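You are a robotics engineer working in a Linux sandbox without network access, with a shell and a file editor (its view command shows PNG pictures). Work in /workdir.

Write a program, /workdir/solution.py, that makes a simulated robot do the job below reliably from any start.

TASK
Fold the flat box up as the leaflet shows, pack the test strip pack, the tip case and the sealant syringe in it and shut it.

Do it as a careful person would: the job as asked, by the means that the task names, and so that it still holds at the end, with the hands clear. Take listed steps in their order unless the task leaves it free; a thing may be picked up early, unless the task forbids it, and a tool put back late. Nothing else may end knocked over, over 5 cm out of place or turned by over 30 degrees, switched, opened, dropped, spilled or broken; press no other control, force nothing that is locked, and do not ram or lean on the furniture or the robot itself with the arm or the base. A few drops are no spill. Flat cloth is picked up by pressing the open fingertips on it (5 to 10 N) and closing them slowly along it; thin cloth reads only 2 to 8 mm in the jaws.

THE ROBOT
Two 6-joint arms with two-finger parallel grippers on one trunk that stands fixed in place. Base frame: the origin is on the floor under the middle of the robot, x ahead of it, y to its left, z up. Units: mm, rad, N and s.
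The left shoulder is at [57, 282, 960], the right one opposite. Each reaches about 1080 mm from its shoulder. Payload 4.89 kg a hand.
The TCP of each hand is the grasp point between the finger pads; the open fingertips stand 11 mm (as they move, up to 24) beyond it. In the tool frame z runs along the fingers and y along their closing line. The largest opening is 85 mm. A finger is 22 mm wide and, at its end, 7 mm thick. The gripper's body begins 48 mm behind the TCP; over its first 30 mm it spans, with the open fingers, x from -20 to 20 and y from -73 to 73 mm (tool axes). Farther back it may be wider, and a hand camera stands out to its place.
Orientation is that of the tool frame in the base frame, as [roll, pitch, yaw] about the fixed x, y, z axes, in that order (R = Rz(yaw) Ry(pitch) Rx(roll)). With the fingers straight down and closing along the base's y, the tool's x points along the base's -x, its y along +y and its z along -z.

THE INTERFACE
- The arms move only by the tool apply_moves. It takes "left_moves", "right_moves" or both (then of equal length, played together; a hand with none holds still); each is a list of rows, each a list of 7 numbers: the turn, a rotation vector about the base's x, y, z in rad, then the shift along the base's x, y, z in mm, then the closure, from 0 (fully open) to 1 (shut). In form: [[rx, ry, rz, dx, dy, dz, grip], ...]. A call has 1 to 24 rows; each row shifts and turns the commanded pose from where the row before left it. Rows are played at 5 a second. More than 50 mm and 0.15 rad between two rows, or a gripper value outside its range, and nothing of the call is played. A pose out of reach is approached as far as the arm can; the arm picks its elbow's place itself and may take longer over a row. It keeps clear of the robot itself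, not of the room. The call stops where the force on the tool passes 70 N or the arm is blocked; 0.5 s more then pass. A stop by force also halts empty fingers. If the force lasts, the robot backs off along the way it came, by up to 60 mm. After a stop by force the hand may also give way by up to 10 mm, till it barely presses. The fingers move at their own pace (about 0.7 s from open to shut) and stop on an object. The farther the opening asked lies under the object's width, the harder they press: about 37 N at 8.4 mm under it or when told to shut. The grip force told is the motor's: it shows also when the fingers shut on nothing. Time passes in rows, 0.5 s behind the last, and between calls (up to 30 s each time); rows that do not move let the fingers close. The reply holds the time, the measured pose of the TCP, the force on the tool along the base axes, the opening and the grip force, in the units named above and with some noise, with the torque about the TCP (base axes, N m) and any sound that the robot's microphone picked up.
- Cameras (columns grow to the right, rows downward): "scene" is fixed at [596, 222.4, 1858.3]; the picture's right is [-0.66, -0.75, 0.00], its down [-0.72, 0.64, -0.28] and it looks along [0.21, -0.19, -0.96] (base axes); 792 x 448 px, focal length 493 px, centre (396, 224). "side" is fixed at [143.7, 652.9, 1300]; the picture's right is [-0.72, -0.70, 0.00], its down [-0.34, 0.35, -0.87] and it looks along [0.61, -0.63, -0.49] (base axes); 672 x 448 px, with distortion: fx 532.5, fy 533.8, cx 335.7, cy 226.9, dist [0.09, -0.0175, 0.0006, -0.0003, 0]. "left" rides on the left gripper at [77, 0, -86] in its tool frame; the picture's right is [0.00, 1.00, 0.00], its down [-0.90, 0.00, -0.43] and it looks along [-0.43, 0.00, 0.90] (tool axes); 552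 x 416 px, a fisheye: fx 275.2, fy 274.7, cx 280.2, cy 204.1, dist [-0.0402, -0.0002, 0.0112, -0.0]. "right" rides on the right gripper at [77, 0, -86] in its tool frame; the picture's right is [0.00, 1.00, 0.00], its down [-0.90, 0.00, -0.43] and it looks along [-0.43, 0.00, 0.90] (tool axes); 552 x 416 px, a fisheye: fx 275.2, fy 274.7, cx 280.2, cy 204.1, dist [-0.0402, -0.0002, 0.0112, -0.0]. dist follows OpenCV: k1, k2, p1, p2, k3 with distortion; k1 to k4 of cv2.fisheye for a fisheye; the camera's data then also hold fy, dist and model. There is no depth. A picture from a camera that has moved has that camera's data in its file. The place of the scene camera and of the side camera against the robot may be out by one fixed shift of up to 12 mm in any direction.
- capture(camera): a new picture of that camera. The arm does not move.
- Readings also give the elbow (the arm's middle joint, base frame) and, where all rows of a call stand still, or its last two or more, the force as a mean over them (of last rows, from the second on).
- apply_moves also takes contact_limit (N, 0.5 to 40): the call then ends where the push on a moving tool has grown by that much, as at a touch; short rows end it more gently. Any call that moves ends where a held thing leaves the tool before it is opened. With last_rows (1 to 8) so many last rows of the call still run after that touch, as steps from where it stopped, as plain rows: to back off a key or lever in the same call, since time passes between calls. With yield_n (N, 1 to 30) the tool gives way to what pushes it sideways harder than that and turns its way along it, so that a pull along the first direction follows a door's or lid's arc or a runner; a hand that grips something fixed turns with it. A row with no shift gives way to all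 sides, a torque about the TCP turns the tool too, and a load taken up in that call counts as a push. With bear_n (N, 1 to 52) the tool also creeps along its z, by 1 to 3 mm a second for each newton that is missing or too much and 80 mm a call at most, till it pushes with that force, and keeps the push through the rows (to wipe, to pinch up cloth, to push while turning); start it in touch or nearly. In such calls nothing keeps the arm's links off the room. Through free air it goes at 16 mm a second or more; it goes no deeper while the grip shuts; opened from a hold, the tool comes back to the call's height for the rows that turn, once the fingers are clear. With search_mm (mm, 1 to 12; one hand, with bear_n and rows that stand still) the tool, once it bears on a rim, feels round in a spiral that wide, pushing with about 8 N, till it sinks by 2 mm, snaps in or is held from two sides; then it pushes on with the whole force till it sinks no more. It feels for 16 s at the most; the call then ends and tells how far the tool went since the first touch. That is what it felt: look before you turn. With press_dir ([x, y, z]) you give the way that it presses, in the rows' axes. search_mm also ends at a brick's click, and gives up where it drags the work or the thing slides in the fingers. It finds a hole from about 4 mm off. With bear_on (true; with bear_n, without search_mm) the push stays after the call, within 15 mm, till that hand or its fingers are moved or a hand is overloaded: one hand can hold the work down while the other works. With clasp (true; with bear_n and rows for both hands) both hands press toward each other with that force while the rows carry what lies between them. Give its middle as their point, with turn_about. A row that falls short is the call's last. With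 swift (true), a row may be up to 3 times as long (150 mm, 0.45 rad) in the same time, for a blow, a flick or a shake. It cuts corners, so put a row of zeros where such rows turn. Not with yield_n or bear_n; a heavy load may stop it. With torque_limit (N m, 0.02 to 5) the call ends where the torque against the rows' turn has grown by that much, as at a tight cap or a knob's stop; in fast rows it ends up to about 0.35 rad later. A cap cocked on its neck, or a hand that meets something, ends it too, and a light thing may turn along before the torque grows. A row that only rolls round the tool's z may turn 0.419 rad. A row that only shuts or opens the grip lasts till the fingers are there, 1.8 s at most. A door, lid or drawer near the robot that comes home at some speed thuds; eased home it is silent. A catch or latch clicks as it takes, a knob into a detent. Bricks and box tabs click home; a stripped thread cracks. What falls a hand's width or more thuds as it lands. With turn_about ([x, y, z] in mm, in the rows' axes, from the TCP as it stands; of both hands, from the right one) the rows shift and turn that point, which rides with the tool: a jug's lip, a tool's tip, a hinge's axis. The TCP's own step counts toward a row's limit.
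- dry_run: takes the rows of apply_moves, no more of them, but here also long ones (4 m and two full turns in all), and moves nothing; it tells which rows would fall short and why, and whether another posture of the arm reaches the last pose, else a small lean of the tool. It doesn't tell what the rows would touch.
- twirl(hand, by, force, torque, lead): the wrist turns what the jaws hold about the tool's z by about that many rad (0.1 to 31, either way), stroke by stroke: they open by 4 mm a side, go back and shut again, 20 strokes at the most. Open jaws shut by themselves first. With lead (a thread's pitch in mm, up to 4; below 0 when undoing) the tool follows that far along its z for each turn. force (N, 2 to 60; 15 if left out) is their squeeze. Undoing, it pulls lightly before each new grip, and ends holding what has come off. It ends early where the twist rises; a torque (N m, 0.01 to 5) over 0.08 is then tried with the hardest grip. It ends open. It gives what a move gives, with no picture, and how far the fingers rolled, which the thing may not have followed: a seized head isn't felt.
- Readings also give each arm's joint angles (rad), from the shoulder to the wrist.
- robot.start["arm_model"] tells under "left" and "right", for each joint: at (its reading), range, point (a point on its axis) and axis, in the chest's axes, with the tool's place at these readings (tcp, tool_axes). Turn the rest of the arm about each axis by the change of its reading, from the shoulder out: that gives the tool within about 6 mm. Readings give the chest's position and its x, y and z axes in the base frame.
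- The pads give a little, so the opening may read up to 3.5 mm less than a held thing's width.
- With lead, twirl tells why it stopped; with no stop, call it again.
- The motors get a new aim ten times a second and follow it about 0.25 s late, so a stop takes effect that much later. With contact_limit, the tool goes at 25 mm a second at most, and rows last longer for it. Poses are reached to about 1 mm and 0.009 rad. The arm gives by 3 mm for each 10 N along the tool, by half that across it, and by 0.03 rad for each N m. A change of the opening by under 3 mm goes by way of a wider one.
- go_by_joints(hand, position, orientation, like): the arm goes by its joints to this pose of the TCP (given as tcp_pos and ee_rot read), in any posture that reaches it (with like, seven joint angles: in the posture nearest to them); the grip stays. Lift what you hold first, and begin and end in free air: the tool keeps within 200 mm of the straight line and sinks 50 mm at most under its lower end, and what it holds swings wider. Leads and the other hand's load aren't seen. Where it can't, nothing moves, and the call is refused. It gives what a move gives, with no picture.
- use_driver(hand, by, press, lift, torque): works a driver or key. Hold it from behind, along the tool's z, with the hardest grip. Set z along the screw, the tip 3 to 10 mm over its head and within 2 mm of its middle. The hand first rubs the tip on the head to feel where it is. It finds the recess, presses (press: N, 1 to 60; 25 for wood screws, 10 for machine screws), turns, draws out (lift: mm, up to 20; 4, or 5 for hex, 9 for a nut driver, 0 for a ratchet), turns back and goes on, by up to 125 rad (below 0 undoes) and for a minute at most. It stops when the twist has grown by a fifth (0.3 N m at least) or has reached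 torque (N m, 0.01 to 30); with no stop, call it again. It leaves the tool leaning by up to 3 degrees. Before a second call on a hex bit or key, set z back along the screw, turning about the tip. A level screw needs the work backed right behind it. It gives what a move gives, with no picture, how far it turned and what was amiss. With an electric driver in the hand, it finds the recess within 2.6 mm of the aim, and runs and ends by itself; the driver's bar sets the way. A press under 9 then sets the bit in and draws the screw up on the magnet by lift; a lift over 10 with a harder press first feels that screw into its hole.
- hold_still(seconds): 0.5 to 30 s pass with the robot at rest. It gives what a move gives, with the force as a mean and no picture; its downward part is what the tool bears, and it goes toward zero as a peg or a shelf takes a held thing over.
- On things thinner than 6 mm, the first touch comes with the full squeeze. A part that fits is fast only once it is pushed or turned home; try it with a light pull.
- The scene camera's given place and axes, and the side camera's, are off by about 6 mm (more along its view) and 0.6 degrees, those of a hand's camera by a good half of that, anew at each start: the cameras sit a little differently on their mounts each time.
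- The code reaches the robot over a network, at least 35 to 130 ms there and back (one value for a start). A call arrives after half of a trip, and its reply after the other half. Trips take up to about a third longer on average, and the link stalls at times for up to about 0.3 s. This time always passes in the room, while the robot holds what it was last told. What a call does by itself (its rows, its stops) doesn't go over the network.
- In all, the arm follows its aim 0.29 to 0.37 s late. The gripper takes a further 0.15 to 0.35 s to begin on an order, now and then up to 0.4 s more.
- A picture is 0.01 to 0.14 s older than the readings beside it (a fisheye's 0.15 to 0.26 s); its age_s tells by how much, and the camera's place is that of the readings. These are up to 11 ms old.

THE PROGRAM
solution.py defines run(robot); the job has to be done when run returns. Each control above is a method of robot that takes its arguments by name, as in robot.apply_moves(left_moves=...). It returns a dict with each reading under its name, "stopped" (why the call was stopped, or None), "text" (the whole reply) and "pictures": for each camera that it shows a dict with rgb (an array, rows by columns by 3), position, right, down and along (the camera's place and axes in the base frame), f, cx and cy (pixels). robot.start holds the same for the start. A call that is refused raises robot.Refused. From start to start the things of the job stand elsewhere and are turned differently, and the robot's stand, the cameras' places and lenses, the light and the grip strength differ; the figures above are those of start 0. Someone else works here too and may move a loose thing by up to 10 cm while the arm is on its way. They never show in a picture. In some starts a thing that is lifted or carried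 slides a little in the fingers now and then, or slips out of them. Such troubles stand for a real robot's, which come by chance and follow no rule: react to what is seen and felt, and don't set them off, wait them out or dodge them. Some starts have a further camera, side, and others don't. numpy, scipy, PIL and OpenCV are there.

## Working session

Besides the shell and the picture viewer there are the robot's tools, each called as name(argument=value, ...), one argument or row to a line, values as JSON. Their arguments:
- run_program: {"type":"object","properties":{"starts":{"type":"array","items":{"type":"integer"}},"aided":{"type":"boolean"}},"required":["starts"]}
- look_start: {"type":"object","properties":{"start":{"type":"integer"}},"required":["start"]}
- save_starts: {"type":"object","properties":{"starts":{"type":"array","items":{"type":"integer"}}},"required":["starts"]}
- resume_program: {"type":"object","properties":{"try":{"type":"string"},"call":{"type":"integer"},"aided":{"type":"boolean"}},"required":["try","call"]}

Start 0 reads:
clock: 0.0
left_tcp_pos: [714.1, 273.3, 974.7]
left_ee_rot: [-3.141, 0.0, 3.141]
left_ft_force: [0.6, 0.3, -0.1]
left_wrist_torque: [0.05, 0.0, -0.01]
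left_grip_width: 85.1
left_finger_force: 0.0
left_joint angles: [0.019, 0.452, 0.0, 1.445, 1.897, 1.571, 0.019]
left_elbow: [244.2, 408.9, 1342.3]
right_tcp_pos: [523.8, -318.4, 1023.3]
right_ee_rot: [-3.141, 0.0, -3.141]
right_ft_force: [0.9, 0.3, -1.1]
right_wrist_torque: [-0.02, 0.03, -0.01]
right_grip_width: 85.2
right_finger_force: 0.0
right_joint angles: [-0.072, -0.042, 0.0, 1.922, 1.88, 1.571, -0.072]
right_elbow: [42.5, -411.4, 1384.8]
chest position: [0.0, -0.0, 960.0]
chest axes: [[1.0, 0.0, 0.0], [0.0, 1.0, 0.0], [0.0, 0.0, 1.0]]
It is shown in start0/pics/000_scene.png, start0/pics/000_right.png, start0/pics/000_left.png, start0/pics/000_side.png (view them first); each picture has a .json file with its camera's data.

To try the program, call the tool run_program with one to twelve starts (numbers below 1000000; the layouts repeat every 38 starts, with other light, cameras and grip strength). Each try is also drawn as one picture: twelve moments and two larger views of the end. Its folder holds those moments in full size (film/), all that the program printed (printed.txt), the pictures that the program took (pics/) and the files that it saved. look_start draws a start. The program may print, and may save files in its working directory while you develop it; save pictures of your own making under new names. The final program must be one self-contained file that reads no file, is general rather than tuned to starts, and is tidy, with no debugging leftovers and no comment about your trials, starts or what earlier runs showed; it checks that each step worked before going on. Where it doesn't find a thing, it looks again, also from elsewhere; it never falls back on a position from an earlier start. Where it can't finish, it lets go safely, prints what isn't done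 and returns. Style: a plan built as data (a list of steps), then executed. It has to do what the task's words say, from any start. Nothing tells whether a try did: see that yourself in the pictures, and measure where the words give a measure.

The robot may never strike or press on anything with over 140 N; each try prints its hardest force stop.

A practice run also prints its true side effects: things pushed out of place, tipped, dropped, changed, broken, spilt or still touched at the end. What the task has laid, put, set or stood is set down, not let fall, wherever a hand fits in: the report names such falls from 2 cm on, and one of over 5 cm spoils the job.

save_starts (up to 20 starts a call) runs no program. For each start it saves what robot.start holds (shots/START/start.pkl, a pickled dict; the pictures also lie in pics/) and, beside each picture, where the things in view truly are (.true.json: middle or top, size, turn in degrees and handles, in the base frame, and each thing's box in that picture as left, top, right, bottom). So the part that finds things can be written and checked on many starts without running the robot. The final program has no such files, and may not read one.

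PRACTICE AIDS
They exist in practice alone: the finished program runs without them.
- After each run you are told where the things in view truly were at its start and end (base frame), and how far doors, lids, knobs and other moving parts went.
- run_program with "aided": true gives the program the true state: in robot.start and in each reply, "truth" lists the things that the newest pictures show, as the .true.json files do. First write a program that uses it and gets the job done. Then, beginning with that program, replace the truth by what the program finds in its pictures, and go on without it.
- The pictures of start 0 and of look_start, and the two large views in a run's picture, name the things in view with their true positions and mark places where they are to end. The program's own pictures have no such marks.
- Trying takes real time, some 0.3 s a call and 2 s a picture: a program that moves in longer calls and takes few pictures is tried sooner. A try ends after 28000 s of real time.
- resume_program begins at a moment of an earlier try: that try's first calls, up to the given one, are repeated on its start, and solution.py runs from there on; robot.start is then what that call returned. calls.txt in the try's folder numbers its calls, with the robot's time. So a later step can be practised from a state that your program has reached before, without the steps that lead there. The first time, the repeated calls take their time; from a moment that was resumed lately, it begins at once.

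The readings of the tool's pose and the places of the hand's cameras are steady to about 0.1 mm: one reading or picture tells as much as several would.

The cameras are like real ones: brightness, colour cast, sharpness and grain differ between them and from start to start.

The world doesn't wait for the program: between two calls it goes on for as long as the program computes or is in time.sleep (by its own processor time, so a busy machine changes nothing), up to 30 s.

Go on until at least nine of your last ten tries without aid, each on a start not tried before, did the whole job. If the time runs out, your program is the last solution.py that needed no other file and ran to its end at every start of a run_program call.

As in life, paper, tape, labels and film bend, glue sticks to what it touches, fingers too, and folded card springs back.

```bash
cd /workdir; ls -laR . | head -50; for f in start0/pics/*.json; do echo $f; cat $f; echo; done; nproc; free -g
```

```text
.:
total 16
drwxr-xr-x  4 agent agent 4096 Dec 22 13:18 .
drwxr-xr-x 22 root  root  4096 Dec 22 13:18 ..
drwxr-xr-x  2 agent agent 4096 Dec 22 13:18 pics
drwxr-xr-x  3 agent agent 4096 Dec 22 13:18 start0

./pics:
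total 8
drwxr-xr-x 2 agent agent 4096 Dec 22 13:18 .
drwxr-xr-x 4 agent agent 4096 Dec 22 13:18 ..

./start0:
total 12
drwxr-xr-x 3 agent agent 4096 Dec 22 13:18 .
drwxr-xr-x 4 agent agent 4096 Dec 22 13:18 ..
drwxr-xr-x 2 agent agent 4096 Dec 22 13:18 pics

./start0/pics:
total 1420
drwxr-xr-x 2 agent agent   4096 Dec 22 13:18 .
drwxr-xr-x 3 agent agent   4096 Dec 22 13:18 ..
-rw-r--r-- 1 agent agent    270 Jan  1  1970 000_left.json
-rw-r--r-- 1 agent agent 290082 Jan  1  1970 000_left.png
-rw-r--r-- 1 agent agent    269 Jan  1  1970 000_right.json
-rw-r--r-- 1 agent agent 273668 Jan  1  1970 000_right.png
-rw-r--r-- 1 agent agent    197 Jan  1  1970 000_scene.json
-rw-r--r-- 1 agent agent 476479 Jan  1  1970 000_scene.png
-rw-r--r-- 1 agent agent    273 Jan  1  1970 000_side.json
-rw-r--r-- 1 agent agent 383551 Jan  1  1970 000_side.png
start0/pics/000_left.json
{"position": [636.5, 275.2, 1061.4], "right": [-0.0001, 1.0, -0.0015], "down": [0.9019, 0.0007, 0.4318], "along": [0.4318, -0.0013, -0.9019], "f": 275.2, "cx": 280.2, "cy": 204.1, "fy": 274.7, "dist": [-0.0402, -0.0002, 0.0112, -0.0], "model": "fisheye", "age_s": 0.172}
start0/pics/000_right.json
{"position": [446.9, -318.3, 1109.1], "right": [-0.0003, 1.0, -0.0016], "down": [0.9019, 0.0009, 0.432], "along": [0.432, -0.0014, -0.9019], "f": 275.2, "cx": 280.2, "cy": 204.1, "fy": 274.7, "dist": [-0.0402, -0.0002, 0.0112, -0.0], "model": "fisheye", "age_s": 0.206}
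start0/pics/000_scene.json
{"position": [596.0, 222.4, 1858.3], "right": [-0.6636, -0.7481, 0.0], "down": [-0.7178, 0.6367, -0.2816], "along": [0.2107, -0.1869, -0.9595], "f": 492.9, "cx": 396.0, "cy": 224.0, "age_s": 0.073}
start0/pics/000_side.json
{"position": [143.7, 652.9, 1300.0], "right": [-0.7169, -0.6972, 0.0], "down": [-0.3412, 0.3509, -0.8721], "along": [0.608, -0.6252, -0.4894], "f": 532.5, "cx": 335.7, "cy": 226.9, "fy": 533.8, "dist": [0.09, -0.0175, 0.0006, -0.0003, 0], "model": "radial", "age_s": 0.095}
2
               total        used        free      shared  buff/cache   available
Mem:               3           0           3           0           0           3
Swap:              0           0           0
```

View /workdir/start0/pics/000_scene.png

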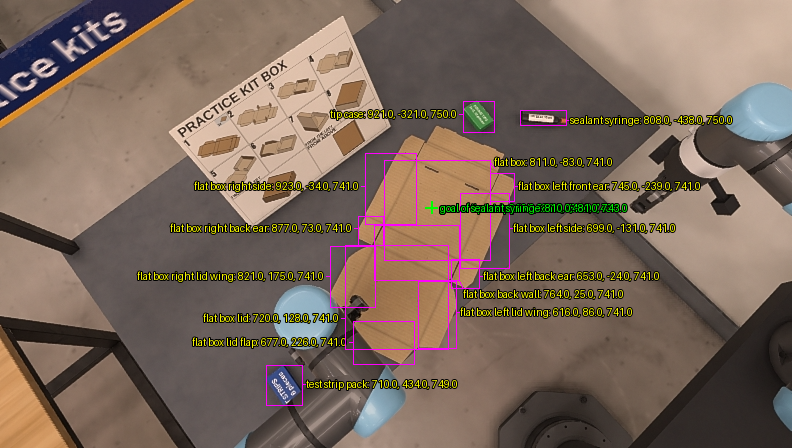

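View /workdir/start0/pics/000_right.png

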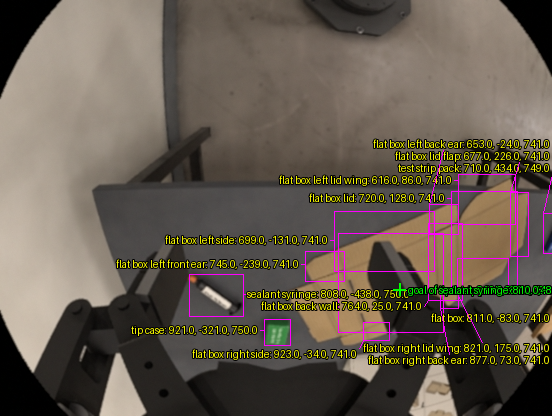

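View /workdir/start0/pics/000_left.png

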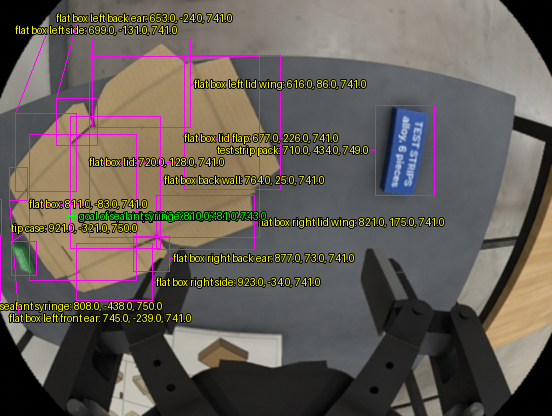

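View /workdir/start0/pics/000_side.png

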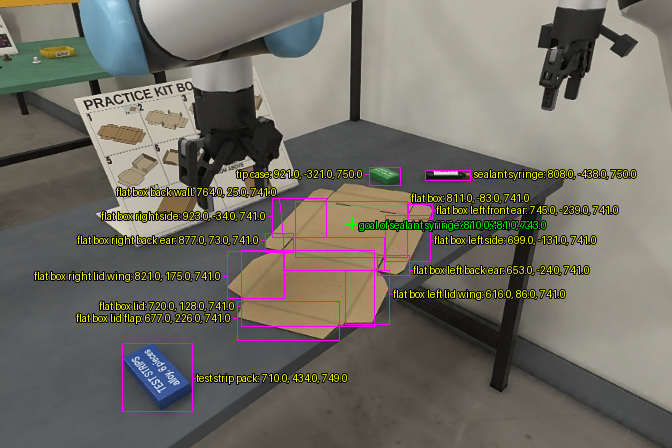

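save_starts(
  starts=[0,1,2,3,4,5,6,7,8,9,10,11,12,13,14,15,16,17,18,19],
)

```text
shots/0: start.pkl, pics/000_scene.true.json, pics/000_right.true.json, pics/000_left.true.json, pics/000_side.true.json
shots/1: start.pkl, pics/000_scene.true.json, pics/000_right.true.json, pics/000_left.true.json, pics/000_side.true.json
shots/2: start.pkl, pics/000_scene.true.json, pics/000_right.true.json, pics/000_left.true.json, pics/000_side.true.json
shots/3: start.pkl, pics/000_scene.true.json, pics/000_right.true.json, pics/000_left.true.json, pics/000_side.true.json
shots/4: start.pkl, pics/000_scene.true.json, pics/000_right.true.json, pics/000_left.true.json, pics/000_side.true.json
shots/5: start.pkl, pics/000_scene.true.json, pics/000_right.true.json, pics/000_left.true.json, pics/000_side.true.json
shots/6: start.pkl, pics/000_scene.true.json, pics/000_right.true.json, pics/000_left.true.json, pics/000_side.true.json
shots/7: start.pkl, pics/000_scene.true.json, pics/000_right.true.json, pics/000_left.true.json, pics/000_side.true.json
shots/8: start.pkl, pics/000_scene.true.json, pics/000_right.true.json, pics/000_left.true.json, pics/000_side.true.json
shots/9: start.pkl, pics/000_scene.true.json, pics/000_right.true.json, pics/000_left.true.json, pics/000_side.true.json
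shots/10: start.pkl, pics/000_scene.true.json, pics/000_right.true.json, pics/000_left.true.json, pics/000_side.true.json
shots/11: start.pkl, pics/000_scene.true.json, pics/000_right.true.json, pics/000_left.true.json, pics/000_side.true.json
shots/12: start.pkl, pics/000_scene.true.json, pics/000_right.true.json, pics/000_left.true.json, pics/000_side.true.json
shots/13: start.pkl, pics/000_scene.true.json, pics/000_right.true.json, pics/000_left.true.json, pics/000_side.true.json
shots/14: start.pkl, pics/000_scene.true.json, pics/000_right.true.json, pics/000_left.true.json, pics/000_side.true.json
shots/15: start.pkl, pics/000_scene.true.json, pics/000_right.true.json, pics/000_left.true.json, pics/000_side.true.json
shots/16: start.pkl, pics/000_scene.true.json, pics/000_right.true.json, pics/000_left.true.json, pics/000_side.true.json
shots/17: start.pkl, pics/000_scene.true.json, pics/000_right.true.json, pics/000_left.true.json, pics/000_side.true.json
shots/18: start.pkl, pics/000_scene.true.json, pics/000_right.true.json, pics/000_left.true.json, pics/000_side.true.json
shots/19: start.pkl, pics/000_scene.true.json, pics/000_right.true.json, pics/000_left.true.json, pics/000_side.true.json
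```

```bash
cd /workdir; ls shots/0/pics; cat shots/0/pics/000_scene.true.json; python3 -c "
import pickle
d=pickle.load(open('shots/0/start.pkl','rb'))
for k,v in d.items():
    if k!='pictures': print(k,':',v)
print({k:{a:(b if a!='rgb' else b.shape) for a,b in v.items()} for k,v in d['pictures'].items()})
"; pip list 2>/dev/null
```

```text
000_left.json
000_left.png
000_left.true.json
000_right.json
000_right.png
000_right.true.json
000_scene.json
000_scene.png
000_scene.true.json
000_side.json
000_side.png
000_side.true.json
{"time_s": 0.0, "things": [{"name": "flat box", "centre": [811.0, -83.0, 741.0], "size": [193.0, 183.0, 3.0], "yaw": 23.0, "tilt": 0, "foot_top_z": [740.0, 743.0], "box": [384, 160, 490, 260]}, {"name": "test strip pack", "centre": [710.0, 434.0, 749.0], "size": [110.0, 45.0, 18.0], "yaw": -3.0, "tilt": 0, "foot_top_z": [740.0, 758.0], "box": [266, 365, 302, 405]}, {"name": "flat box inside", "top": [810.0, -81.0, 743.0], "size": [166.0, 146.0], "yaw": 23.0}, {"name": "tip case", "centre": [921.0, -321.0, 750.0], "size": [70.0, 44.0, 20.0], "yaw": 173.0, "tilt": 0, "foot_top_z": [740.0, 760.0], "box": [463, 101, 494, 132]}, {"name": "sealant syringe", "centre": [808.0, -438.0, 750.0], "size": [34.0, 112.0, 20.0], "yaw": -47.0, "tilt": 0, "foot_top_z": [740.0, 760.0], "box": [520, 110, 566, 125]}, {"name": "flat box lid flap", "centre": [677.0, 226.0, 741.0], "handles": [[672.0, 239.0, 741.0]], "moves": "turns", "axis": [0.92, 0.4, 0.0], "pivot": [686.0, 207.0, 741.0], "now": 0.0, "shut_open": [90.0, 0.0], "box": [353, 321, 414, 364]}, {"name": "flat box right lid wing", "centre": [821.0, 175.0, 741.0], "handles": [[831.0, 192.0, 741.0]], "moves": "turns", "axis": [0.4, -0.92, 0.0], "pivot": [804.0, 164.0, 741.0], "now": 0.0, "shut_open": [90.0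, 0.0], "box": [330, 246, 375, 307]}, {"name": "flat box lid", "centre": [720.0, 128.0, 741.0], "moves": "turns", "axis": [0.92, 0.4, 0.0], "pivot": [754.0, 48.0, 741.0], "now": 0.0, "shut_open": [90.0, 0.0], "box": [345, 245, 448, 349]}, {"name": "flat box left lid wing", "centre": [616.0, 86.0, 741.0], "handles": [[597.0, 91.0, 741.0]], "moves": "turns", "axis": [-0.4, 0.92, 0.0], "pivot": [635.0, 91.0, 741.0], "now": 0.0, "shut_open": [90.0, 0.0], "box": [418, 281, 456, 348]}, {"name": "flat box back wall", "centre": [764.0, 25.0, 741.0], "moves": "turns", "axis": [0.92, 0.4, 0.0], "pivot": [775.0, 1.0, 741.0], "now": -0.0, "shut_open": [90.0, 0.0], "box": [374, 225, 459, 280]}, {"name": "flat box right back ear", "centre": [877.0, 73.0, 741.0], "handles": [[864.0, 91.0, 741.0]], "moves": "turns", "axis": [0.92, 0.4, 0.0], "pivot": [889.0, 47.0, 741.0], "now": 0.0, "shut_open": [90.0, 0.0], "box": [358, 216, 383, 245]}, {"name": "flat box left front ear", "centre": [745.0, -239.0, 741.0], "handles": [[764.0, -256.0, 741.0]], "moves": "turns", "axis": [-0.92, -0.4, 0.0], "pivot": [733.0, -212.0, 741.0], "now": -0.0, "shut_open": [90.0, 0.0], "box": [490, 173, 514, 201]}, {"name": "flat box left side", "centre": [699.0, -131.0, 741.0], "moves": "turns", "axis": [-0.4, 0.92, 0.0], "pivot": [722.0, -121.0, 741.0], "now": 0.0, "shut_open": [90.0, 0.0], "box": [460, 193, 509, 268]}, {"name": "flat box left back ear", "centre": [653.0, -24.0, 741.0], "handles": [[653.0, 0.0, 741.0]], "moves": "turns", "axis": [0.92, 0.4, 0.0], "pivot": [663.0, -51.0, 741.0], "now": 0.0, "shut_open": [90.0, 0.0], "box": [451, 259, 479, 288]}, {"name": "flat box right side", "centre": [923.0, -34.0, 741.0], "moves": "turns", "axis": [0.4, -0.92, 0.0], "pivot": [899.0, -45.0, 741.0], "now": 0.0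, "shut_open": [90.0, 0.0], "box": [365, 153, 416, 224]}]}stopped : None
text : clock: 0.0
left_tcp_pos: [714.1, 273.3, 974.7]
left_ee_rot: [-3.141, 0.0, 3.141]
left_ft_force: [0.6, 0.3, -0.1]
left_wrist_torque: [0.05, 0.0, -0.01]
left_grip_width: 85.1
left_finger_force: 0.0
left_joint angles: [0.019, 0.452, 0.0, 1.445, 1.897, 1.571, 0.019]
left_elbow: [244.2, 408.9, 1342.3]
right_tcp_pos: [523.8, -318.4, 1023.3]
right_ee_rot: [-3.141, 0.0, -3.141]
right_ft_force: [0.9, 0.3, -1.1]
right_wrist_torque: [-0.02, 0.03, -0.01]
right_grip_width: 85.2
right_finger_force: 0.0
right_joint angles: [-0.072, -0.042, 0.0, 1.922, 1.88, 1.571, -0.072]
right_elbow: [42.5, -411.4, 1384.8]
chest position: [0.0, -0.0, 960.0]
chest axes: [[1.0, 0.0, 0.0], [0.0, 1.0, 0.0], [0.0, 0.0, 1.0]]
clock : 0.0
left_tcp_pos : [714.1, 273.3, 974.7]
left_ee_rot : [-3.141, 0.0, 3.141]
left_ft_force : [0.6, 0.3, -0.1]
left_wrist_torque : [0.05, 0.0, -0.01]
left_grip_width : 85.1
left_finger_force : 0.0
left_joint angles : [0.019, 0.452, 0.0, 1.445, 1.897, 1.571, 0.019]
left_elbow : [244.2, 408.9, 1342.3]
right_tcp_pos : [523.8, -318.4, 1023.3]
right_ee_rot : [-3.141, 0.0, -3.141]
right_ft_force : [0.9, 0.3, -1.1]
right_wrist_torque : [-0.02, 0.03, -0.01]
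right_grip_width : 85.2
right_finger_force : 0.0
right_joint angles : [-0.072, -0.042, 0.0, 1.922, 1.88, 1.571, -0.072]
right_elbow : [42.5, -411.4, 1384.8]
chest position : [0.0, -0.0, 960.0]
chest axes : [[1.0, 0.0, 0.0], [0.0, 1.0, 0.0], [0.0, 0.0, 1.0]]
arm_model : {'left': {'at': [0.0192, 0.45134, 0.0, 1.44601, 1.89752, 1.5708, 0.0192], 'range': [[-2.96706, 2.96706], [-1.65806, 1.95477], [0.0, 0.0], [0.03491, 2.86234], [-1.15192, 4.76475], [-2.96706, 2.96706], [-3.05433, 3.05433]], 'point': [[60.0, 420.0, 0.0], [57.3, 282.0, 0.0], [57.3, 282.0, 0.0], [245.2, 409.4, 382.4], [616.4, 402.3, 256.7], [614.0, 275.3, 256.7], [714.0, 273.4, 156.7]], 'axis': [[0.0, 0.0, -1.0], [0.0192, 0.9998, 0.0], [0.0, 0.0, 0.0], [0.0192, 0.9998, 0.0], [-0.0192, -0.9998, 0.0], [0.9998, -0.0192, 0.0001], [-0.0001, 0.0, 1.0]], 'slides': [False, False, False, False, False, False, False], 'tcp': [714.0, 273.4, 14.6], 'tool_axes': [[-1.0, 0.0, -0.0001], [0.0, 1.0, 0.0], [0.0001, 0.0, -1.0]]}, 'right': {'at': [-0.07069, -0.04189, 0.0, 1.92178, 1.87989, 1.5708, -0.07086], 'range': [[-2.96706, 2.96706], [-1.65806, 1.95477], [0.0, 0.0], [0.03491, 2.86234], [-1.15192, 4.76475], [-2.96706, 2.96706], [-3.05433, 3.05433]], 'point': [[60.0, -420.0, 0.0], [69.8, -282.3, 0.0], [69.8, -282.3, 0.0], [42.7, -411.8, 424.6], [415.2, -438.2, 305.4], [424.2, -311.5, 305.4], [523.9, -318.5, 205.4]], 'axis': [[0.0, 0.0, 1.0], [0.0707, 0.9975, 0.0], [0.0, 0.0, 0.0], [0.0707, 0.9975, 0.0], [-0.0707, -0.9975, 0.0], [-0.9975, 0.0707, 0.0], [0.0001, 0.0, -1.0]], 'slides': [False, False, False, False, False, False, False], 'tcp': [523.9, -318.5, 63.3], 'tool_axes': [[-1.0, -0.0001, -0.0001], [-0.0001, 1.0, 0.0], [0.0001, 0.0, -1.0]]}}
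{'scene': {'position': array([ 596. ,  222.4, 1858.3]), 'right': array([-0.6636, -0.7481,  0.    ]), 'down': array([-0.7178,  0.6367, -0.2816]), 'along': array([ 0.2107, -0.1869, -0.9595]), 'f': 492.9, 'cx': 396.0, 'cy': 224.0, 'age_s': 0.073, 'rgb': (448, 792, 3)}, 'right': {'position': array([ 446.9, -318.3, 1109.1]), 'right': array([-3.0e-04,  1.0e+00, -1.6e-03]), 'down': array([9.019e-01, 9.000e-04, 4.320e-01]), 'along': array([ 0.432 , -0.0014, -0.9019]), 'f': 275.2, 'cx': 280.2, 'cy': 204.1, 'fy': 274.7, 'dist': array([-0.0402, -0.0002,  0.0112, -0.    ]), 'model': 'fisheye', 'age_s': 0.206, 'rgb': (416, 552, 3)}, 'left': {'position': array([ 636.5,  275.2, 1061.4]), 'right': array([-1.0e-04,  1.0e+00, -1.5e-03]), 'down': array([9.019e-01, 7.000e-04, 4.318e-01]), 'along': array([ 0.4318, -0.0013, -0.9019]), 'f': 275.2, 'cx': 280.2, 'cy': 204.1, 'fy': 274.7, 'dist': array([-0.0402, -0.0002,  0.0112, -0.    ]), 'model': 'fisheye', 'age_s': 0.172, 'rgb': (416, 552, 3)}, 'side': {'position': array([ 143.7,  652.9, 1300. ]), 'right': array([-0.7169, -0.6972,  0.    ]), 'down': array([-0.3412,  0.3509, -0.8721]), 'along': array([ 0.608 , -0.6252, -0.4894]), 'f': 532.5, 'cx': 335.7, 'cy': 226.9, 'fy': 533.8, 'dist': array([ 0.09  , -0.0175,  0.0006, -0.0003,  0.    ]), 'model': 'radial', 'age_s': 0.095, 'rgb': (448, 672, 3)}}
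```

save_starts(
  starts=[20,21,22,23,24,25,26,27,28,29,30,31,32,33,34,35,36,37],
)

```text
shots/20: start.pkl, pics/000_scene.true.json, pics/000_right.true.json, pics/000_left.true.json, pics/000_side.true.json
shots/21: start.pkl, pics/000_scene.true.json, pics/000_right.true.json, pics/000_left.true.json, pics/000_side.true.json
shots/22: start.pkl, pics/000_scene.true.json, pics/000_right.true.json, pics/000_left.true.json, pics/000_side.true.json
shots/23: start.pkl, pics/000_scene.true.json, pics/000_right.true.json, pics/000_left.true.json, pics/000_side.true.json
shots/24: start.pkl, pics/000_scene.true.json, pics/000_right.true.json, pics/000_left.true.json, pics/000_side.true.json
shots/25: start.pkl, pics/000_scene.true.json, pics/000_right.true.json, pics/000_left.true.json, pics/000_side.true.json
shots/26: start.pkl, pics/000_scene.true.json, pics/000_right.true.json, pics/000_left.true.json, pics/000_side.true.json
shots/27: start.pkl, pics/000_scene.true.json, pics/000_right.true.json, pics/000_left.true.json, pics/000_side.true.json
shots/28: start.pkl, pics/000_scene.true.json, pics/000_right.true.json, pics/000_left.true.json, pics/000_side.true.json
shots/29: start.pkl, pics/000_scene.true.json, pics/000_right.true.json, pics/000_left.true.json, pics/000_side.true.json
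shots/30: start.pkl, pics/000_scene.true.json, pics/000_right.true.json, pics/000_left.true.json, pics/000_side.true.json
shots/31: start.pkl, pics/000_scene.true.json, pics/000_right.true.json, pics/000_left.true.json, pics/000_side.true.json
shots/32: start.pkl, pics/000_scene.true.json, pics/000_right.true.json, pics/000_left.true.json, pics/000_side.true.json
shots/33: start.pkl, pics/000_scene.true.json, pics/000_right.true.json, pics/000_left.true.json, pics/000_side.true.json
shots/34: start.pkl, pics/000_scene.true.json, pics/000_right.true.json, pics/000_left.true.json, pics/000_side.true.json
shots/35: start.pkl, pics/000_scene.true.json, pics/000_right.true.json, pics/000_left.true.json, pics/000_side.true.json
shots/36: start.pkl, pics/000_scene.true.json, pics/000_right.true.json, pics/000_left.true.json, pics/000_side.true.json
shots/37: start.pkl, pics/000_scene.true.json, pics/000_right.true.json, pics/000_left.true.json, pics/000_side.true.json
```

View /workdir/shots/0/pics/000_scene.png

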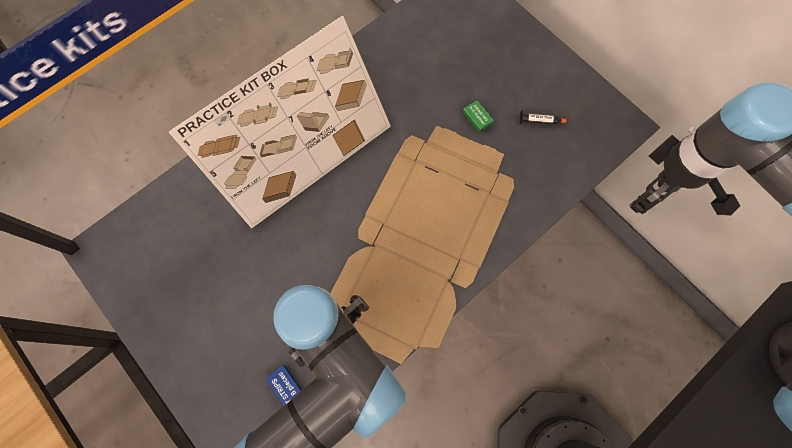

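```bash
cd /workdir; python3 -c "
import json,glob,pickle,numpy as np
for s in range(38):
    th={}
    for f in sorted(glob.glob(f'shots/{s}/pics/*.true.json')):
        for t in json.load(open(f))['things']: th[t['name']]=t
    d=pickle.load(open(f'shots/{s}/start.pkl','rb'))
    b=th['flat box']
    lid=th.get('flat box lid')
    v=np.array(lid['centre'])-b['centre']
    print(s,'box',b['centre'],b['size'],b['yaw'],'lid dir',round(np.degrees(np.arctan2(v[1],v[0]))),'in',th.get('flat box inside',{}).get('size'),list(d['pictures']))
    for n in ['test strip pack','tip case','sealant syringe']:
        t=th.get(n)
        print('      ',n,t and (t['centre'],t['size'],t['yaw']))
    print('      other',[n for n in th if not n.startswith('flat box') and n not in ['test strip pack','tip case','sealant syringe']], d['chest position'],d['chest axes'][0])
"; python3 -c "
import cv2,scipy,numpy,sys;print(cv2.__version__,scipy.__version__,numpy.__version__,sys.version)
try:
    import mujoco; print('mujoco')
except Exception as e: print(e)
try:
    import matplotlib; print('mpl')
except Exception as e: print(e)
"
```

```text
0 box [811.0, -83.0, 741.0] [193.0, 183.0, 3.0] 23.0 lid dir 113 in [166.0, 146.0] ['scene', 'right', 'left', 'side']
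       test strip pack ([710.0, 434.0, 749.0], [110.0, 45.0, 18.0], -3.0)
       tip case ([921.0, -321.0, 750.0], [70.0, 44.0, 20.0], 173.0)
       sealant syringe ([808.0, -438.0, 750.0], [34.0, 112.0, 20.0], -47.0)
      other [] [0.0, -0.0, 960.0] [1.0, 0.0, 0.0]
1 box [693.0, -27.0, 741.0] [193.0, 183.0, 3.0] -179.0 lid dir -89 in [166.0, 146.0] ['scene', 'right', 'left', 'side']
       test strip pack ([638.0, 294.0, 749.0], [110.0, 45.0, 18.0], 131.0)
       tip case ([908.0, -401.0, 750.0], [70.0, 44.0, 20.0], -15.0)
       sealant syringe ([533.0, -409.0, 750.0], [34.0, 112.0, 20.0], -6.0)
      other [] [-0.0, -0.0, 960.1] [1.0, 0.0, 0.0]
2 box [725.0, -113.0, 741.0] [193.0, 183.0, 3.0] 4.0 lid dir 94 in [166.0, 146.0] ['scene', 'right', 'left', 'side']
       test strip pack ([622.0, 310.0, 749.0], [110.0, 45.0, 18.0], -64.0)
       tip case ([834.0, -412.0, 750.0], [70.0, 44.0, 20.0], 90.0)
       sealant syringe ([583.0, -355.0, 750.0], [34.0, 112.0, 20.0], -145.0)
      other [] [-0.1, -0.0, 960.1] [1.0, -0.0002, 0.0]
3 box [723.0, -102.0, 741.0] [193.0, 183.0, 3.0] 14.0 lid dir 104 in [166.0, 146.0] ['scene', 'right', 'left', 'side']
       test strip pack ([692.0, 318.0, 749.0], [110.0, 45.0, 18.0], -140.0)
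       tip case ([598.0, -409.0, 750.0], [70.0, 44.0, 20.0], 61.0)
       sealant syringe ([831.0, -435.0, 750.0], [34.0, 112.0, 20.0], 106.0)
      other [] [-0.0, -0.1, 959.9] [1.0, 0.0, 0.0]
4.12.0 1.16.1 2.3.5 3.13.15 (main, Aug  5 2026, 12:25:43) [GCC 15.3.0]
mujoco
No module named 'matplotlib'Traceback (most recent call last):
  File "<string>", line 10, in <module>
    v=np.array(lid['centre'])-b['centre']
               ~~~^^^^^^^^^^
TypeError: 'NoneType' object is not subscriptable
```

```bash
cd /workdir; mkdir -p view; python3 -c "
import cv2,numpy as np
for k in range(0,38,12):
    ims=[cv2.resize(cv2.imread(f'shots/{s}/pics/000_scene.png'),(560,317)) for s in range(k,min(k+12,38))]
    for i,im in enumerate(ims): cv2.putText(im,str(k+i),(5,25),0,0.8,(0,255,255),2)
    while len(ims)<12: ims.append(ims[0]*0)
    cv2.imwrite(f'view/mont{k}.png',np.vstack([np.hstack(ims[r*3:r*3+3]) for r in range(4)]))
"
```

```text
(no output)
```

View /workdir/view/mont0.png

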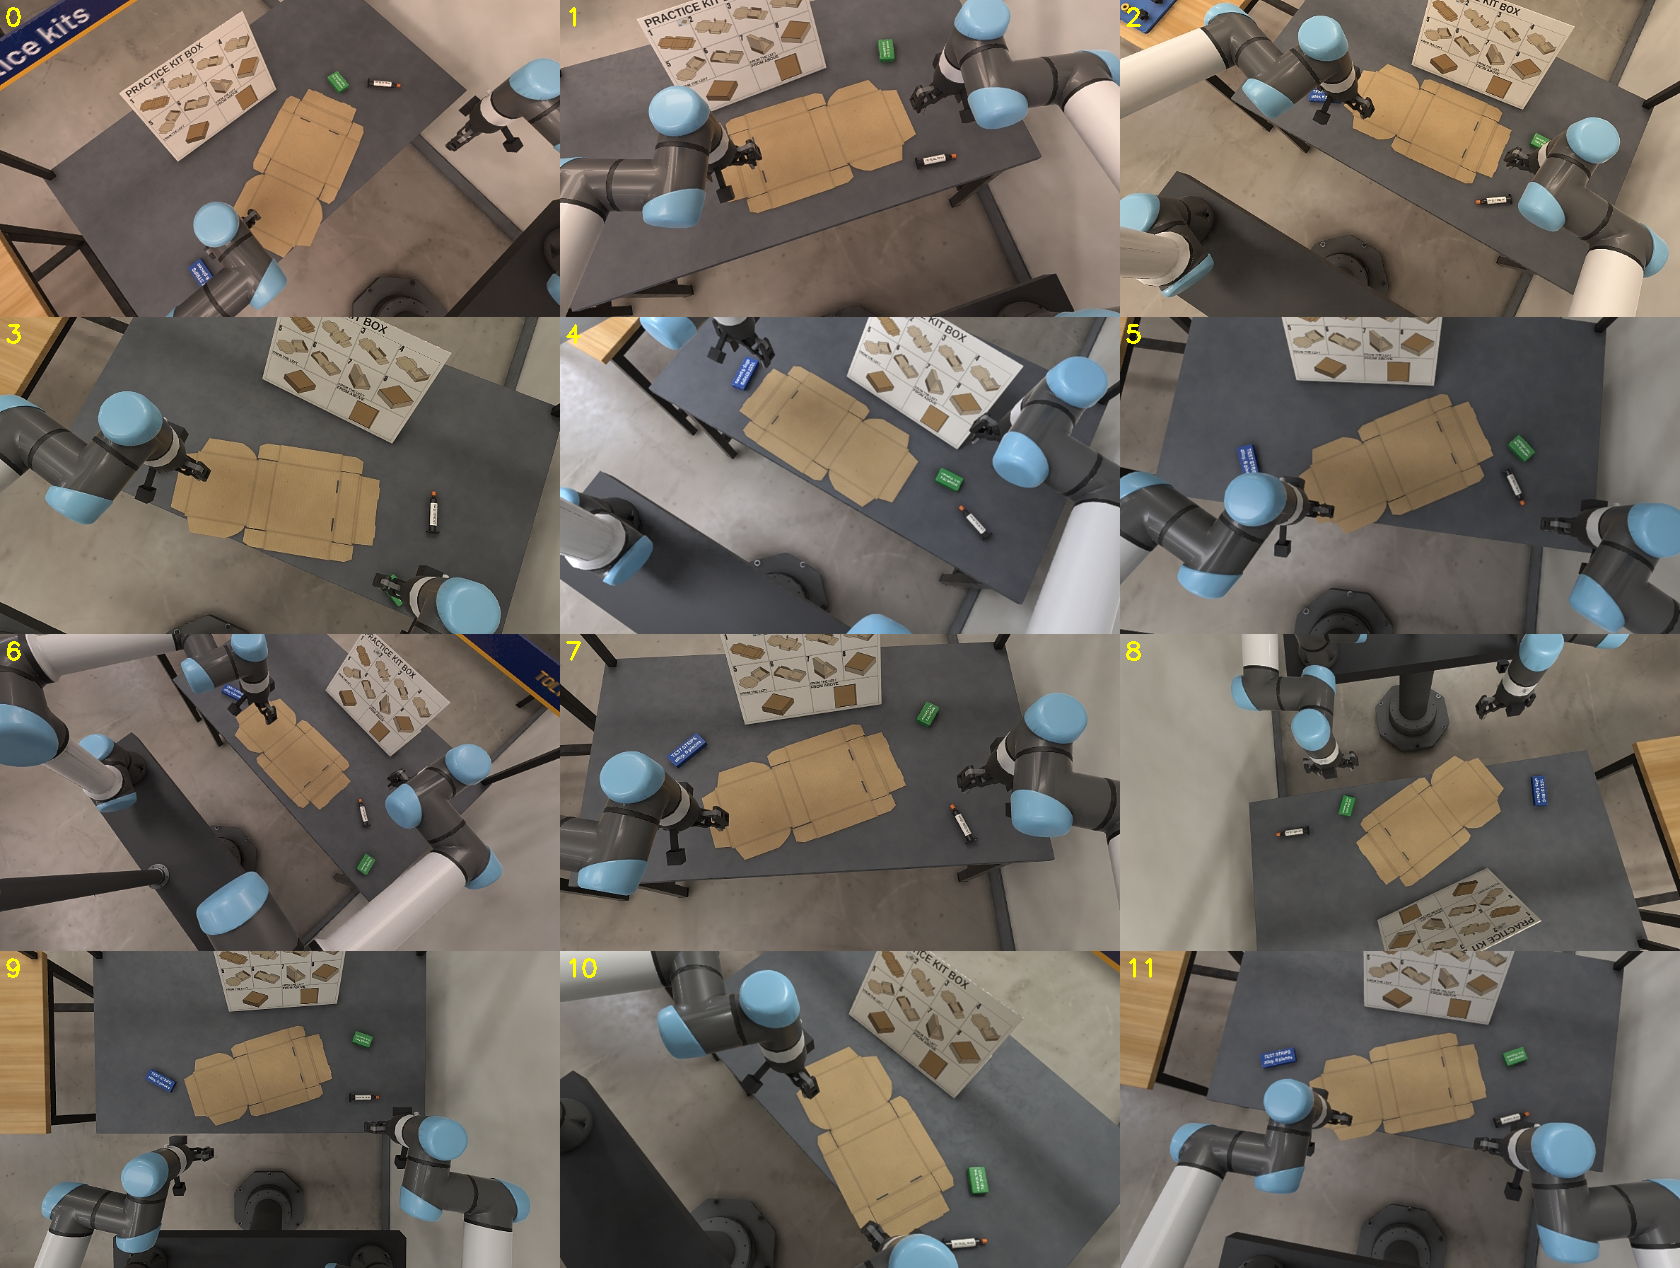

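```bash
cd /workdir; cat > /tmp/a.py <<'E'
import json,glob,pickle,numpy as np
from collections import defaultdict
acc=defaultdict(list)
for s in range(38):
    th={}
    for f in sorted(glob.glob(f'shots/{s}/pics/*.true.json')):
        for t in json.load(open(f))['things']: th[t['name']]=t
    d=pickle.load(open(f'shots/{s}/start.pkl','rb'))
    b=th['flat box']
    out=f"{s} box {b['centre']} {b['size']} {b['yaw']} side={'side' in d['pictures']}"
    for n in ['test strip pack','tip case','sealant syringe']:
        t=th.get(n)
        out+=' | '+(str([int(x) for x in t['centre'][:2]])+str(int(t['yaw'])) if t else 'None')
        if t: acc[n+' size'].append(t['size'])
    print(out.replace('.0',''))
    a=np.radians(b['yaw'])
    ax=[t for t in th.values() if t['name'] in('flat box back wall','flat box lid','flat box lid flap')]
    R=np.array([[np.cos(a),np.sin(a),0],[-np.sin(a),np.cos(a),0],[0,0,1]])
    for n,t in th.items():
        if 'pivot' in t:
            acc[n+' pivot'].append(R@(np.array(t['pivot'])-b['centre']))
            acc[n+' centre'].append(R@(np.array(t['centre'])-b['centre']))
            acc[n+' axis'].append(R@(np.array(t['axis'])))
            acc[n+' shut_open'].append(t['shut_open']+[t['now']])
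            if 'handles' in t: acc[n+' handle'].append(R@(np.array(t['handles'][0])-b['centre']))
        elif 'top' in t: acc[n+' top'].append(R@(np.array(t['top'])-b['centre']))
np.set_printoptions(precision=1,suppress=True)
for k in sorted(acc): print(k,len(acc[k]),np.mean(acc[k],0),np.std(acc[k],0))
E
python3 /tmp/a.py
```

```text
0 box [811, -83, 741] [193, 183, 3] 23 side=True | [710, 434]-3 | [921, -321]173 | [808, -438]-47
1 box [693, -27, 741] [193, 183, 3] -179 side=True | [638, 294]131 | [908, -401]-15 | [533, -409]-6
2 box [725, -113, 741] [193, 183, 3] 4 side=True | [622, 310]-64 | [834, -412]90 | [583, -355]-145
3 box [723, -102, 741] [193, 183, 3] 14 side=True | [692, 318]-140 | [598, -409]61 | [831, -435]106
4 box [613, 144, 741] [193, 183, 3] 177 side=True | [650, 402]-171 | [662, -322]92 | [587, -438]159
5 box [774, -217, 741] [193, 183, 3] 31 side=True | [671, 277]-156 | [828, -513]-131 | [711, -505]-59
6 box [633, -6, 741] [193, 183, 3] 1 side=True | [619, 445]-70 | [533, -480]-166 | [670, -330]149
7 box [760, -104, 741] [193, 183, 3] 17 side=True | [874, 309]-48 | [954, -410]147 | [612, -460]110
8 box [798, -162, 741] [193, 183, 3] 28 side=True | [732, 316]-9 | [674, -394]-23 | [738, -597]-2
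9 box [794, -70, 741] [193, 183, 3] 17 side=True | [758, 383]-118 | [912, -399]71 | [689, -409]1
10 box [649, -232, 741] [193, 183, 3] -15 side=True | [644, 363]-158 | [798, -444]-129 | [651, -530]52
11 box [732, 67, 741] [193, 183, 3] 22 side=True | [727, 541]-67 | [869, -220]119 | [667, -239]26
12 box [766, -89, 741] [193, 183, 3] 12 side=True | [690, 350]-154 | [837, -411]166 | [719, -460]92
13 box [724, -260, 741] [193, 183, 3] -27 side=True | [630, 301]127 | [832, -569]180 | [602, -563]-22
14 box [776, 50, 741] [193, 183, 3] 170 side=True | [775, 476]147 | [734, -402]70 | [621, -268]-161
15 box [698, -18, 741] [193, 183, 3] -31 side=True | [703, 458]-74 | [832, -266]172 | [736, -371]-177
16 box [670, -134, 741] [193, 183, 3] 15 side=True | [690, 334]-45 | [583, -505]-128 | [551, -386]-24
17 box [704, -149, 741] [193, 183, 3] -10 side=True | [609, 283]-43 | [761, -500]57 | [560, -444]38
18 box [736, -169, 741] [193, 183, 3] 7 side=True | [770, 390]-172 | [964, -430]8 | [767, -431]-101
19 box [748, -94, 741] [193, 183, 3] -11 side=True | [737, 425]108 | [935, -422]37 | [640, -328]67
20 box [708, -262, 741] [193, 183, 3] -7 side=True | [784, 260]-165 | [663, -605]-12 | [656, -529]-97
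21 box [782, -161, 742] [193, 183, 3] 7 side=True | [621, 320]-116 | [821, -472]89 | [663, -496]29
22 box [726, -104, 741] [193, 183, 3] 19 side=True | [719, 395]122 | [937, -304]-7 | [631, -403]163
23 box [741, 122, 741] [193, 183, 3] 158 side=True | [788, 477]83 | [672, -447]80 | [761, -297]148
24 box [730, -155, 741] [193, 183, 3] -6 side=True | [744, 310]106 | [827, -485]-91 | [672, -442]-162
25 box [714, 100, 741] [193, 183, 3] 168 side=True | [606, 385]45 | [835, -339]33 | [567, -320]-65
26 box [700, -109, 741] [193, 183, 3] 14 side=True | [774, 396]95 | [564, -352]35 | [707, -380]75
27 box [737, -109, 741] [193, 183, 3] 13 side=True | [818, 393]151 | [819, -416]-16 | [601, -501]-129
28 box [741, -36, 741] [193, 183, 3] 18 side=True | [648, 363]34 | [668, -430]140 | [616, -304]-29
29 box [773, -140, 741] [193, 183, 3] 10 side=True | [918, 317]156 | [653, -384]-119 | [976, -483]-51
30 box [692, -163, 741] [193, 183, 3] 31 side=True | [644, 363]-164 | [762, -477]-96 | [813, -598]100
31 box [734, 62, 741] [193, 183, 3] 33 side=True | [694, 450]26 | [770, -240]166 | [617, -245]81
32 box [761, -109, 741] [193, 183, 3] 161 side=True | [679, 321]-60 | [901, -457]128 | [795, -481]173
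33 box [787, -75, 741] [193, 183, 3] -23 side=True | [679, 456]85 | [596, -262]111 | [696, -340]18
34 box [811, -231, 741] [193, 183, 3] 1 side=True | [828, 211]7 | [971, -442]164 | [859, -566]-77
35 box [807, -261, 741] [193, 183, 3] -24 side=True | [806, 249]41 | [695, -630]157 | [666, -504]69
36 box [768, -188, 741] [193, 183, 3] -15 side=True | [786, 314]-106 | [964, -426]-4 | [801, -489]131
37 box [633, -93, 741] [193, 183, 3] 36 side=True | [636, 324]154 | [790, -330]-6 | [628, -502]-167
flat box back wall axis 35 [1. 0. 0.] [0. 0. 0.]
flat box back wall centre 35 [ -0.  117.2  -0. ] [0.6 0.4 0.2]
flat box back wall pivot 35 [ 0.  91.5  0. ] [0.6 0.4 0. ]
flat box back wall shut_open 35 [90.  0.  0.] [0. 0. 0.]
flat box front wall axis 32 [-1.  0.  0.] [0. 0. 0.]
flat box front wall centre 32 [  -0.1 -117.3    0. ] [0.7 0.3 0. ]
flat box front wall pivot 32 [  0.  -91.6   0. ] [0.7 0.5 0. ]
flat box front wall shut_open 32 [90.  0.  0.] [0. 0. 0.]
flat box inner wall axis 32 [-1.  0.  0.] [0. 0. 0.]
flat box inner wall centre 32 [  -0.  -174.7   -0. ] [1.  0.4 0.2]
flat box inner wall handle 32 [  -0.1 -191.8   -0. ] [1.1 0.4 0.2]
flat box inner wall pivot 32 [  -0.1 -149.5   -0. ] [0.9 0.4 0.2]
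flat box inner wall shut_open 32 [90.  0.  0.] [0. 0. 0.]
flat box inside top 38 [-0.   1.6  2. ] [0.4 0.5 0.2]
flat box left back ear axis 32 [ 1. -0.  0.] [0. 0. 0.]
flat box left back ear centre 32 [-121.9  116.8    0. ] [0.7 0.9 0. ]
flat box left back ear handle 32 [-111.7  138.7    0. ] [0.8 0.8 0. ]
flat box left back ear pivot 32 [-122.8   88.1    0. ] [0.6 0.9 0. ]
flat box left back ear shut_open 32 [90.  0.  0.] [0. 0. 0.]
flat box left front ear axis 33 [-1.  0.  0.] [0. 0. 0.]
flat box left front ear centre 33 [-122.  -117.5   -0. ] [0.8 0.9 0.2]
flat box left front ear handle 33 [-111.8 -140.2   -0. ] [0.9 0.7 0.2]
flat box left front ear pivot 33 [-122.8  -88.2   -0. ] [0.7 0.9 0.2]
flat box left front ear shut_open 33 [90.  0.  0.] [0. 0. 0.]
flat box left lid wing axis 36 [0. 1. 0.] [0. 0. 0.]
flat box left lid wing centre 36 [-111.9  232.6   -0. ] [1.3 0.8 0.2]
flat box left lid wing handle 36 [-126.9  244.3   -0. ] [1.2 0.9 0.2]
flat box left lid wing pivot 36 [-91.8 229.3  -0. ] [1.3 0.8 0.2]
flat box left lid wing shut_open 36 [90.  0.  0.] [0. 0. 0.]
flat box left side axis 30 [0. 1. 0.] [0. 0. 0.]
flat box left side centre 30 [-122.1    0.1   -0. ] [0.5 0.8 0.2]
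flat box left side pivot 30 [-96.5   0.   -0. ] [0.4 0.6 0.2]
flat box left side shut_open 30 [90.  0.  0.] [0. 0. 0.]
flat box lid axis 36 [ 1. -0.  0.] [0. 0. 0.]
flat box lid centre 36 [  0.1 229.2  -0. ] [1.2 0.4 0.2]
flat box lid flap axis 36 [1. 0. 0.] [0. 0. 0.]
flat box lid flap centre 36 [ -0.  336.7  -0. ] [1.7 0.4 0.2]
flat box lid flap handle 36 [  0.  350.5  -0. ] [1.8 0.4 0.2]
flat box lid flap pivot 36 [ -0.  315.6  -0. ] [1.6 0.5 0.2]
flat box lid flap shut_open 36 [90.  0.  0.] [0. 0. 0.]
flat box lid pivot 36 [ -0.  142.5  -0. ] [0.8 0.5 0.2]
flat box lid shut_open 36 [90.  0.  0.] [0. 0. 0.]
flat box right back ear axis 20 [1. 0. 0.] [0. 0. 0.]
flat box right back ear centre 20 [121.9 116.8   0. ] [0.6 0.7 0. ]
flat box right back ear handle 20 [117.7 138.7   0. ] [0.6 0.7 0. ]
flat box right back ear pivot 20 [122.7  88.2   0. ] [0.4 0.7 0. ]
flat box right back ear shut_open 20 [90.  0.  0.] [0. 0. 0.]
flat box right front ear axis 10 [-1.  0.  0.] [0. 0. 0.]
flat box right front ear centre 10 [ 122.2 -117.5    0. ] [0.7 0.5 0. ]
flat box right front ear handle 10 [ 117.8 -140.3    0. ] [0.7 0.5 0. ]
flat box right front ear pivot 10 [122.9 -88.2   0. ] [0.7 0.6 0. ]
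flat box right front ear shut_open 10 [90.  0.  0.] [0. 0. 0.]
flat box right lid wing axis 31 [ 0. -1.  0.] [0. 0. 0.]
flat box right lid wing centre 31 [112.  232.6  -0. ] [1.3 0.6 0.2]
flat box right lid wing handle 31 [127.1 244.3  -0. ] [1.2 0.7 0.2]
flat box right lid wing pivot 31 [ 92.  229.3  -0. ] [1.2 0.6 0.2]
flat box right lid wing shut_open 31 [90.  0.  0.] [0. 0. 0.]
flat box right side axis 11 [ 0. -1.  0.] [0. 0. 0.]
flat box right side centre 11 [122.3   0.    0. ] [0.3 0.6 0. ]
flat box right side pivot 11 [96.6 -0.1  0. ] [0.5 0.4 0. ]
flat box right side shut_open 11 [90.  0.  0.] [0. 0. 0.]
flat box wall top axis 36 [-1.  0.  0.] [0. 0. 0.]
flat box wall top centre 36 [  -0.  -146.2   -0. ] [1.  0.4 0.2]
flat box wall top pivot 36 [  -0.1 -142.6   -0. ] [1.  0.5 0.2]
flat box wall top shut_open 36 [90.  0.  0.] [0. 0. 0.]
sealant syringe size 38 [ 34. 112.  20.] [0. 0. 0.]
test strip pack size 38 [110.  45.  18.] [0. 0. 0.]
tip case size 38 [70. 44. 20.] [0. 0. 0.]
```

```bash
cd /workdir; mkdir -p dev; cat > dev/cam.py <<'E'
import numpy as np, cv2
def axes(p): return np.array([p['right'],p['down'],p['along']],float)
def K(p): return np.array([[p['f'],0,p['cx']],[0,p.get('fy',p['f']),p['cy']],[0,0,1.]])
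def rays(p,uv):
    uv=np.asarray(uv,float).reshape(-1,1,2)
    if p.get('model')=='fisheye': n=cv2.fisheye.undistortPoints(uv,K(p),np.asarray(p['dist'],float))
    else: n=cv2.undistortPoints(uv,K(p),np.asarray(p.get('dist',[0,0,0,0,0]),float))
    n=np.c_[n.reshape(-1,2),np.ones(len(uv))]
    return n@axes(p)
def onplane(p,uv,z):
    r=rays(p,uv); o=np.asarray(p['position'],float)
    return o+r*((z-o[2])/r[:,2])[:,None]
def project(p,P):
    c=(np.asarray(P,float).reshape(-1,3)-p['position'])@axes(p).T
    d=p.get('dist')
    if p.get('model')=='fisheye':
        r=np.hypot(c[:,0],c[:,1]); t=np.arctan2(r,c[:,2])
        td=t*(1+d[0]*t**2+d[1]*t**4+d[2]*t**6+d[3]*t**8)
        n=c[:,:2]*(td/np.maximum(r,1e-9))[:,None]
    else:
        n=c[:,:2]/c[:,2:]
        if d is not None:
            r2=(n**2).sum(1); x,y=n.T
            k=1+d[0]*r2+d[1]*r2**2+d[4]*r2**3
            n=np.c_[x*k+2*d[2]*x*y+d[3]*(r2+2*x*x),y*k+d[2]*(r2+2*y*y)+2*d[3]*x*y]
    return n*[p['f'],p.get('fy',p['f'])]+[p['cx'],p['cy']]
E
python3 -c "
import sys;sys.path.insert(0,'dev')
from cam import *
import pickle
d=pickle.load(open('shots/0/start.pkl','rb'))['pictures']
print(onplane(d['scene'],[(252,227),(390,127),(658,128),(65,255),(520,0)],740))
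def tri(a,ua,b,ub):
    r1=rays(a,ua)[0];r2=rays(b,ub)[0]
    t=np.linalg.lstsq(np.c_[r1,-r2],b['position']-a['position'],rcond=None)[0]
    return a['position']+r1*t[0],b['position']+r2*t[1]
print(tri(d['scene'],(169,131),d['side'],(74,94)))
print(tri(d['scene'],(252,227),d['side'],(138,237)))
"

```

```text
[[1061.60361155  263.73825557  740.        ]
 [1041.34573234 -152.50861236  740.        ]
 [ 593.24033893 -653.49378139  740.        ]
 [1295.42938415  629.24980065  740.        ]
 [1093.55484631 -671.205599    740.        ]]
(array([1204.95892149,  257.43581679, 1011.43777151]), array([1208.80429861,  265.72283831, 1014.54573782]))
(array([1051.33006966,  262.82612712,  764.67528517]), array([1055.58623923,  270.12102182,  766.71699683]))
```

```bash
cd /workdir; cat > dev/base.py <<'E'
import numpy as np, cv2
from scipy.spatial.transform import Rotation as Rot
DOWN=np.diag([-1.,1,-1])
def rx(a): return Rot.from_euler('x',a,degrees=True).as_matrix()
def ry(a): return Rot.from_euler('y',a,degrees=True).as_matrix()
def rz(a): return Rot.from_euler('z',a,degrees=True).as_matrix()
class Bot:
    def __init__(s,robot):
        s.r=robot; s.last=robot.start; s.sync()
        s.g={h:float(np.clip(1-s.last[h+'_grip_width']/85,0,1)) for h in('left','right')}
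    def sync(s):
        s.p={h:np.array(s.last[h+'_tcp_pos'],float) for h in('left','right')}
        s.R={h:Rot.from_euler('xyz',s.last[h+'_ee_rot']).as_matrix() for h in('left','right')}
    def go(s,h,p,R=None,g=None,step=40,**kw):
        R=s.R[h] if R is None else R
        if g is not None: s.g[h]=g
        rv=Rot.from_matrix(R@s.R[h].T).as_rotvec(); d=np.array(p,float)-s.p[h]
        n=int(max(1,np.ceil(np.linalg.norm(d)/step),np.ceil(np.linalg.norm(rv)/0.12)))
        rows=[[*map(float,rv/n),*map(float,d/n),s.g[h]]]*n
        for i in range(0,n,24):
            s.last=s.r.apply_moves(**{h+'_moves':rows[i:i+24]},**kw)
            if s.last['stopped']:
                print('STOP',s.last['stopped']); s.sync(); return False
        s.p[h]=np.array(p,float); s.R[h]=R
        return True
E
cat dev/base.py > solution.py; cat >> solution.py <<'E'
def run(robot):
    b=Bot(robot)
    print([m for m in dir(robot) if not m.startswith('_')])
    o=np.array([1055,264,755.]); ex=np.array([-20,-416,0.]); ey=np.array([150,-5,258.])
    n=np.cross(ex,ey); n/=np.linalg.norm(n)
    if n[2]<0: n=-n
    R=ry(-45)@DOWN
    for v in (0.74,0.47,0.2):
        for u in (0.14,0.38,0.62,0.86):
            c=o+ex*u+ey*v+n*125
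            b.go('left',c-R@np.array([77,0,-86.]),R)
            robot.capture(camera='left')
    print(b.last['text']); print(b.last['pictures'].keys())
    b.go('left',[800,100,1000],DOWN)
    b.go('left',[800,0,900],ry(20)@DOWN)
    robot.capture(camera='left')
    b.go('left',[880,-150,830],ry(20)@DOWN)
    print(robot.capture(camera='left')['text'])
    print(robot.dry_run(left_moves=[[0,0,0,500,0,0,0]]))
E
```

```text
(no output)
```

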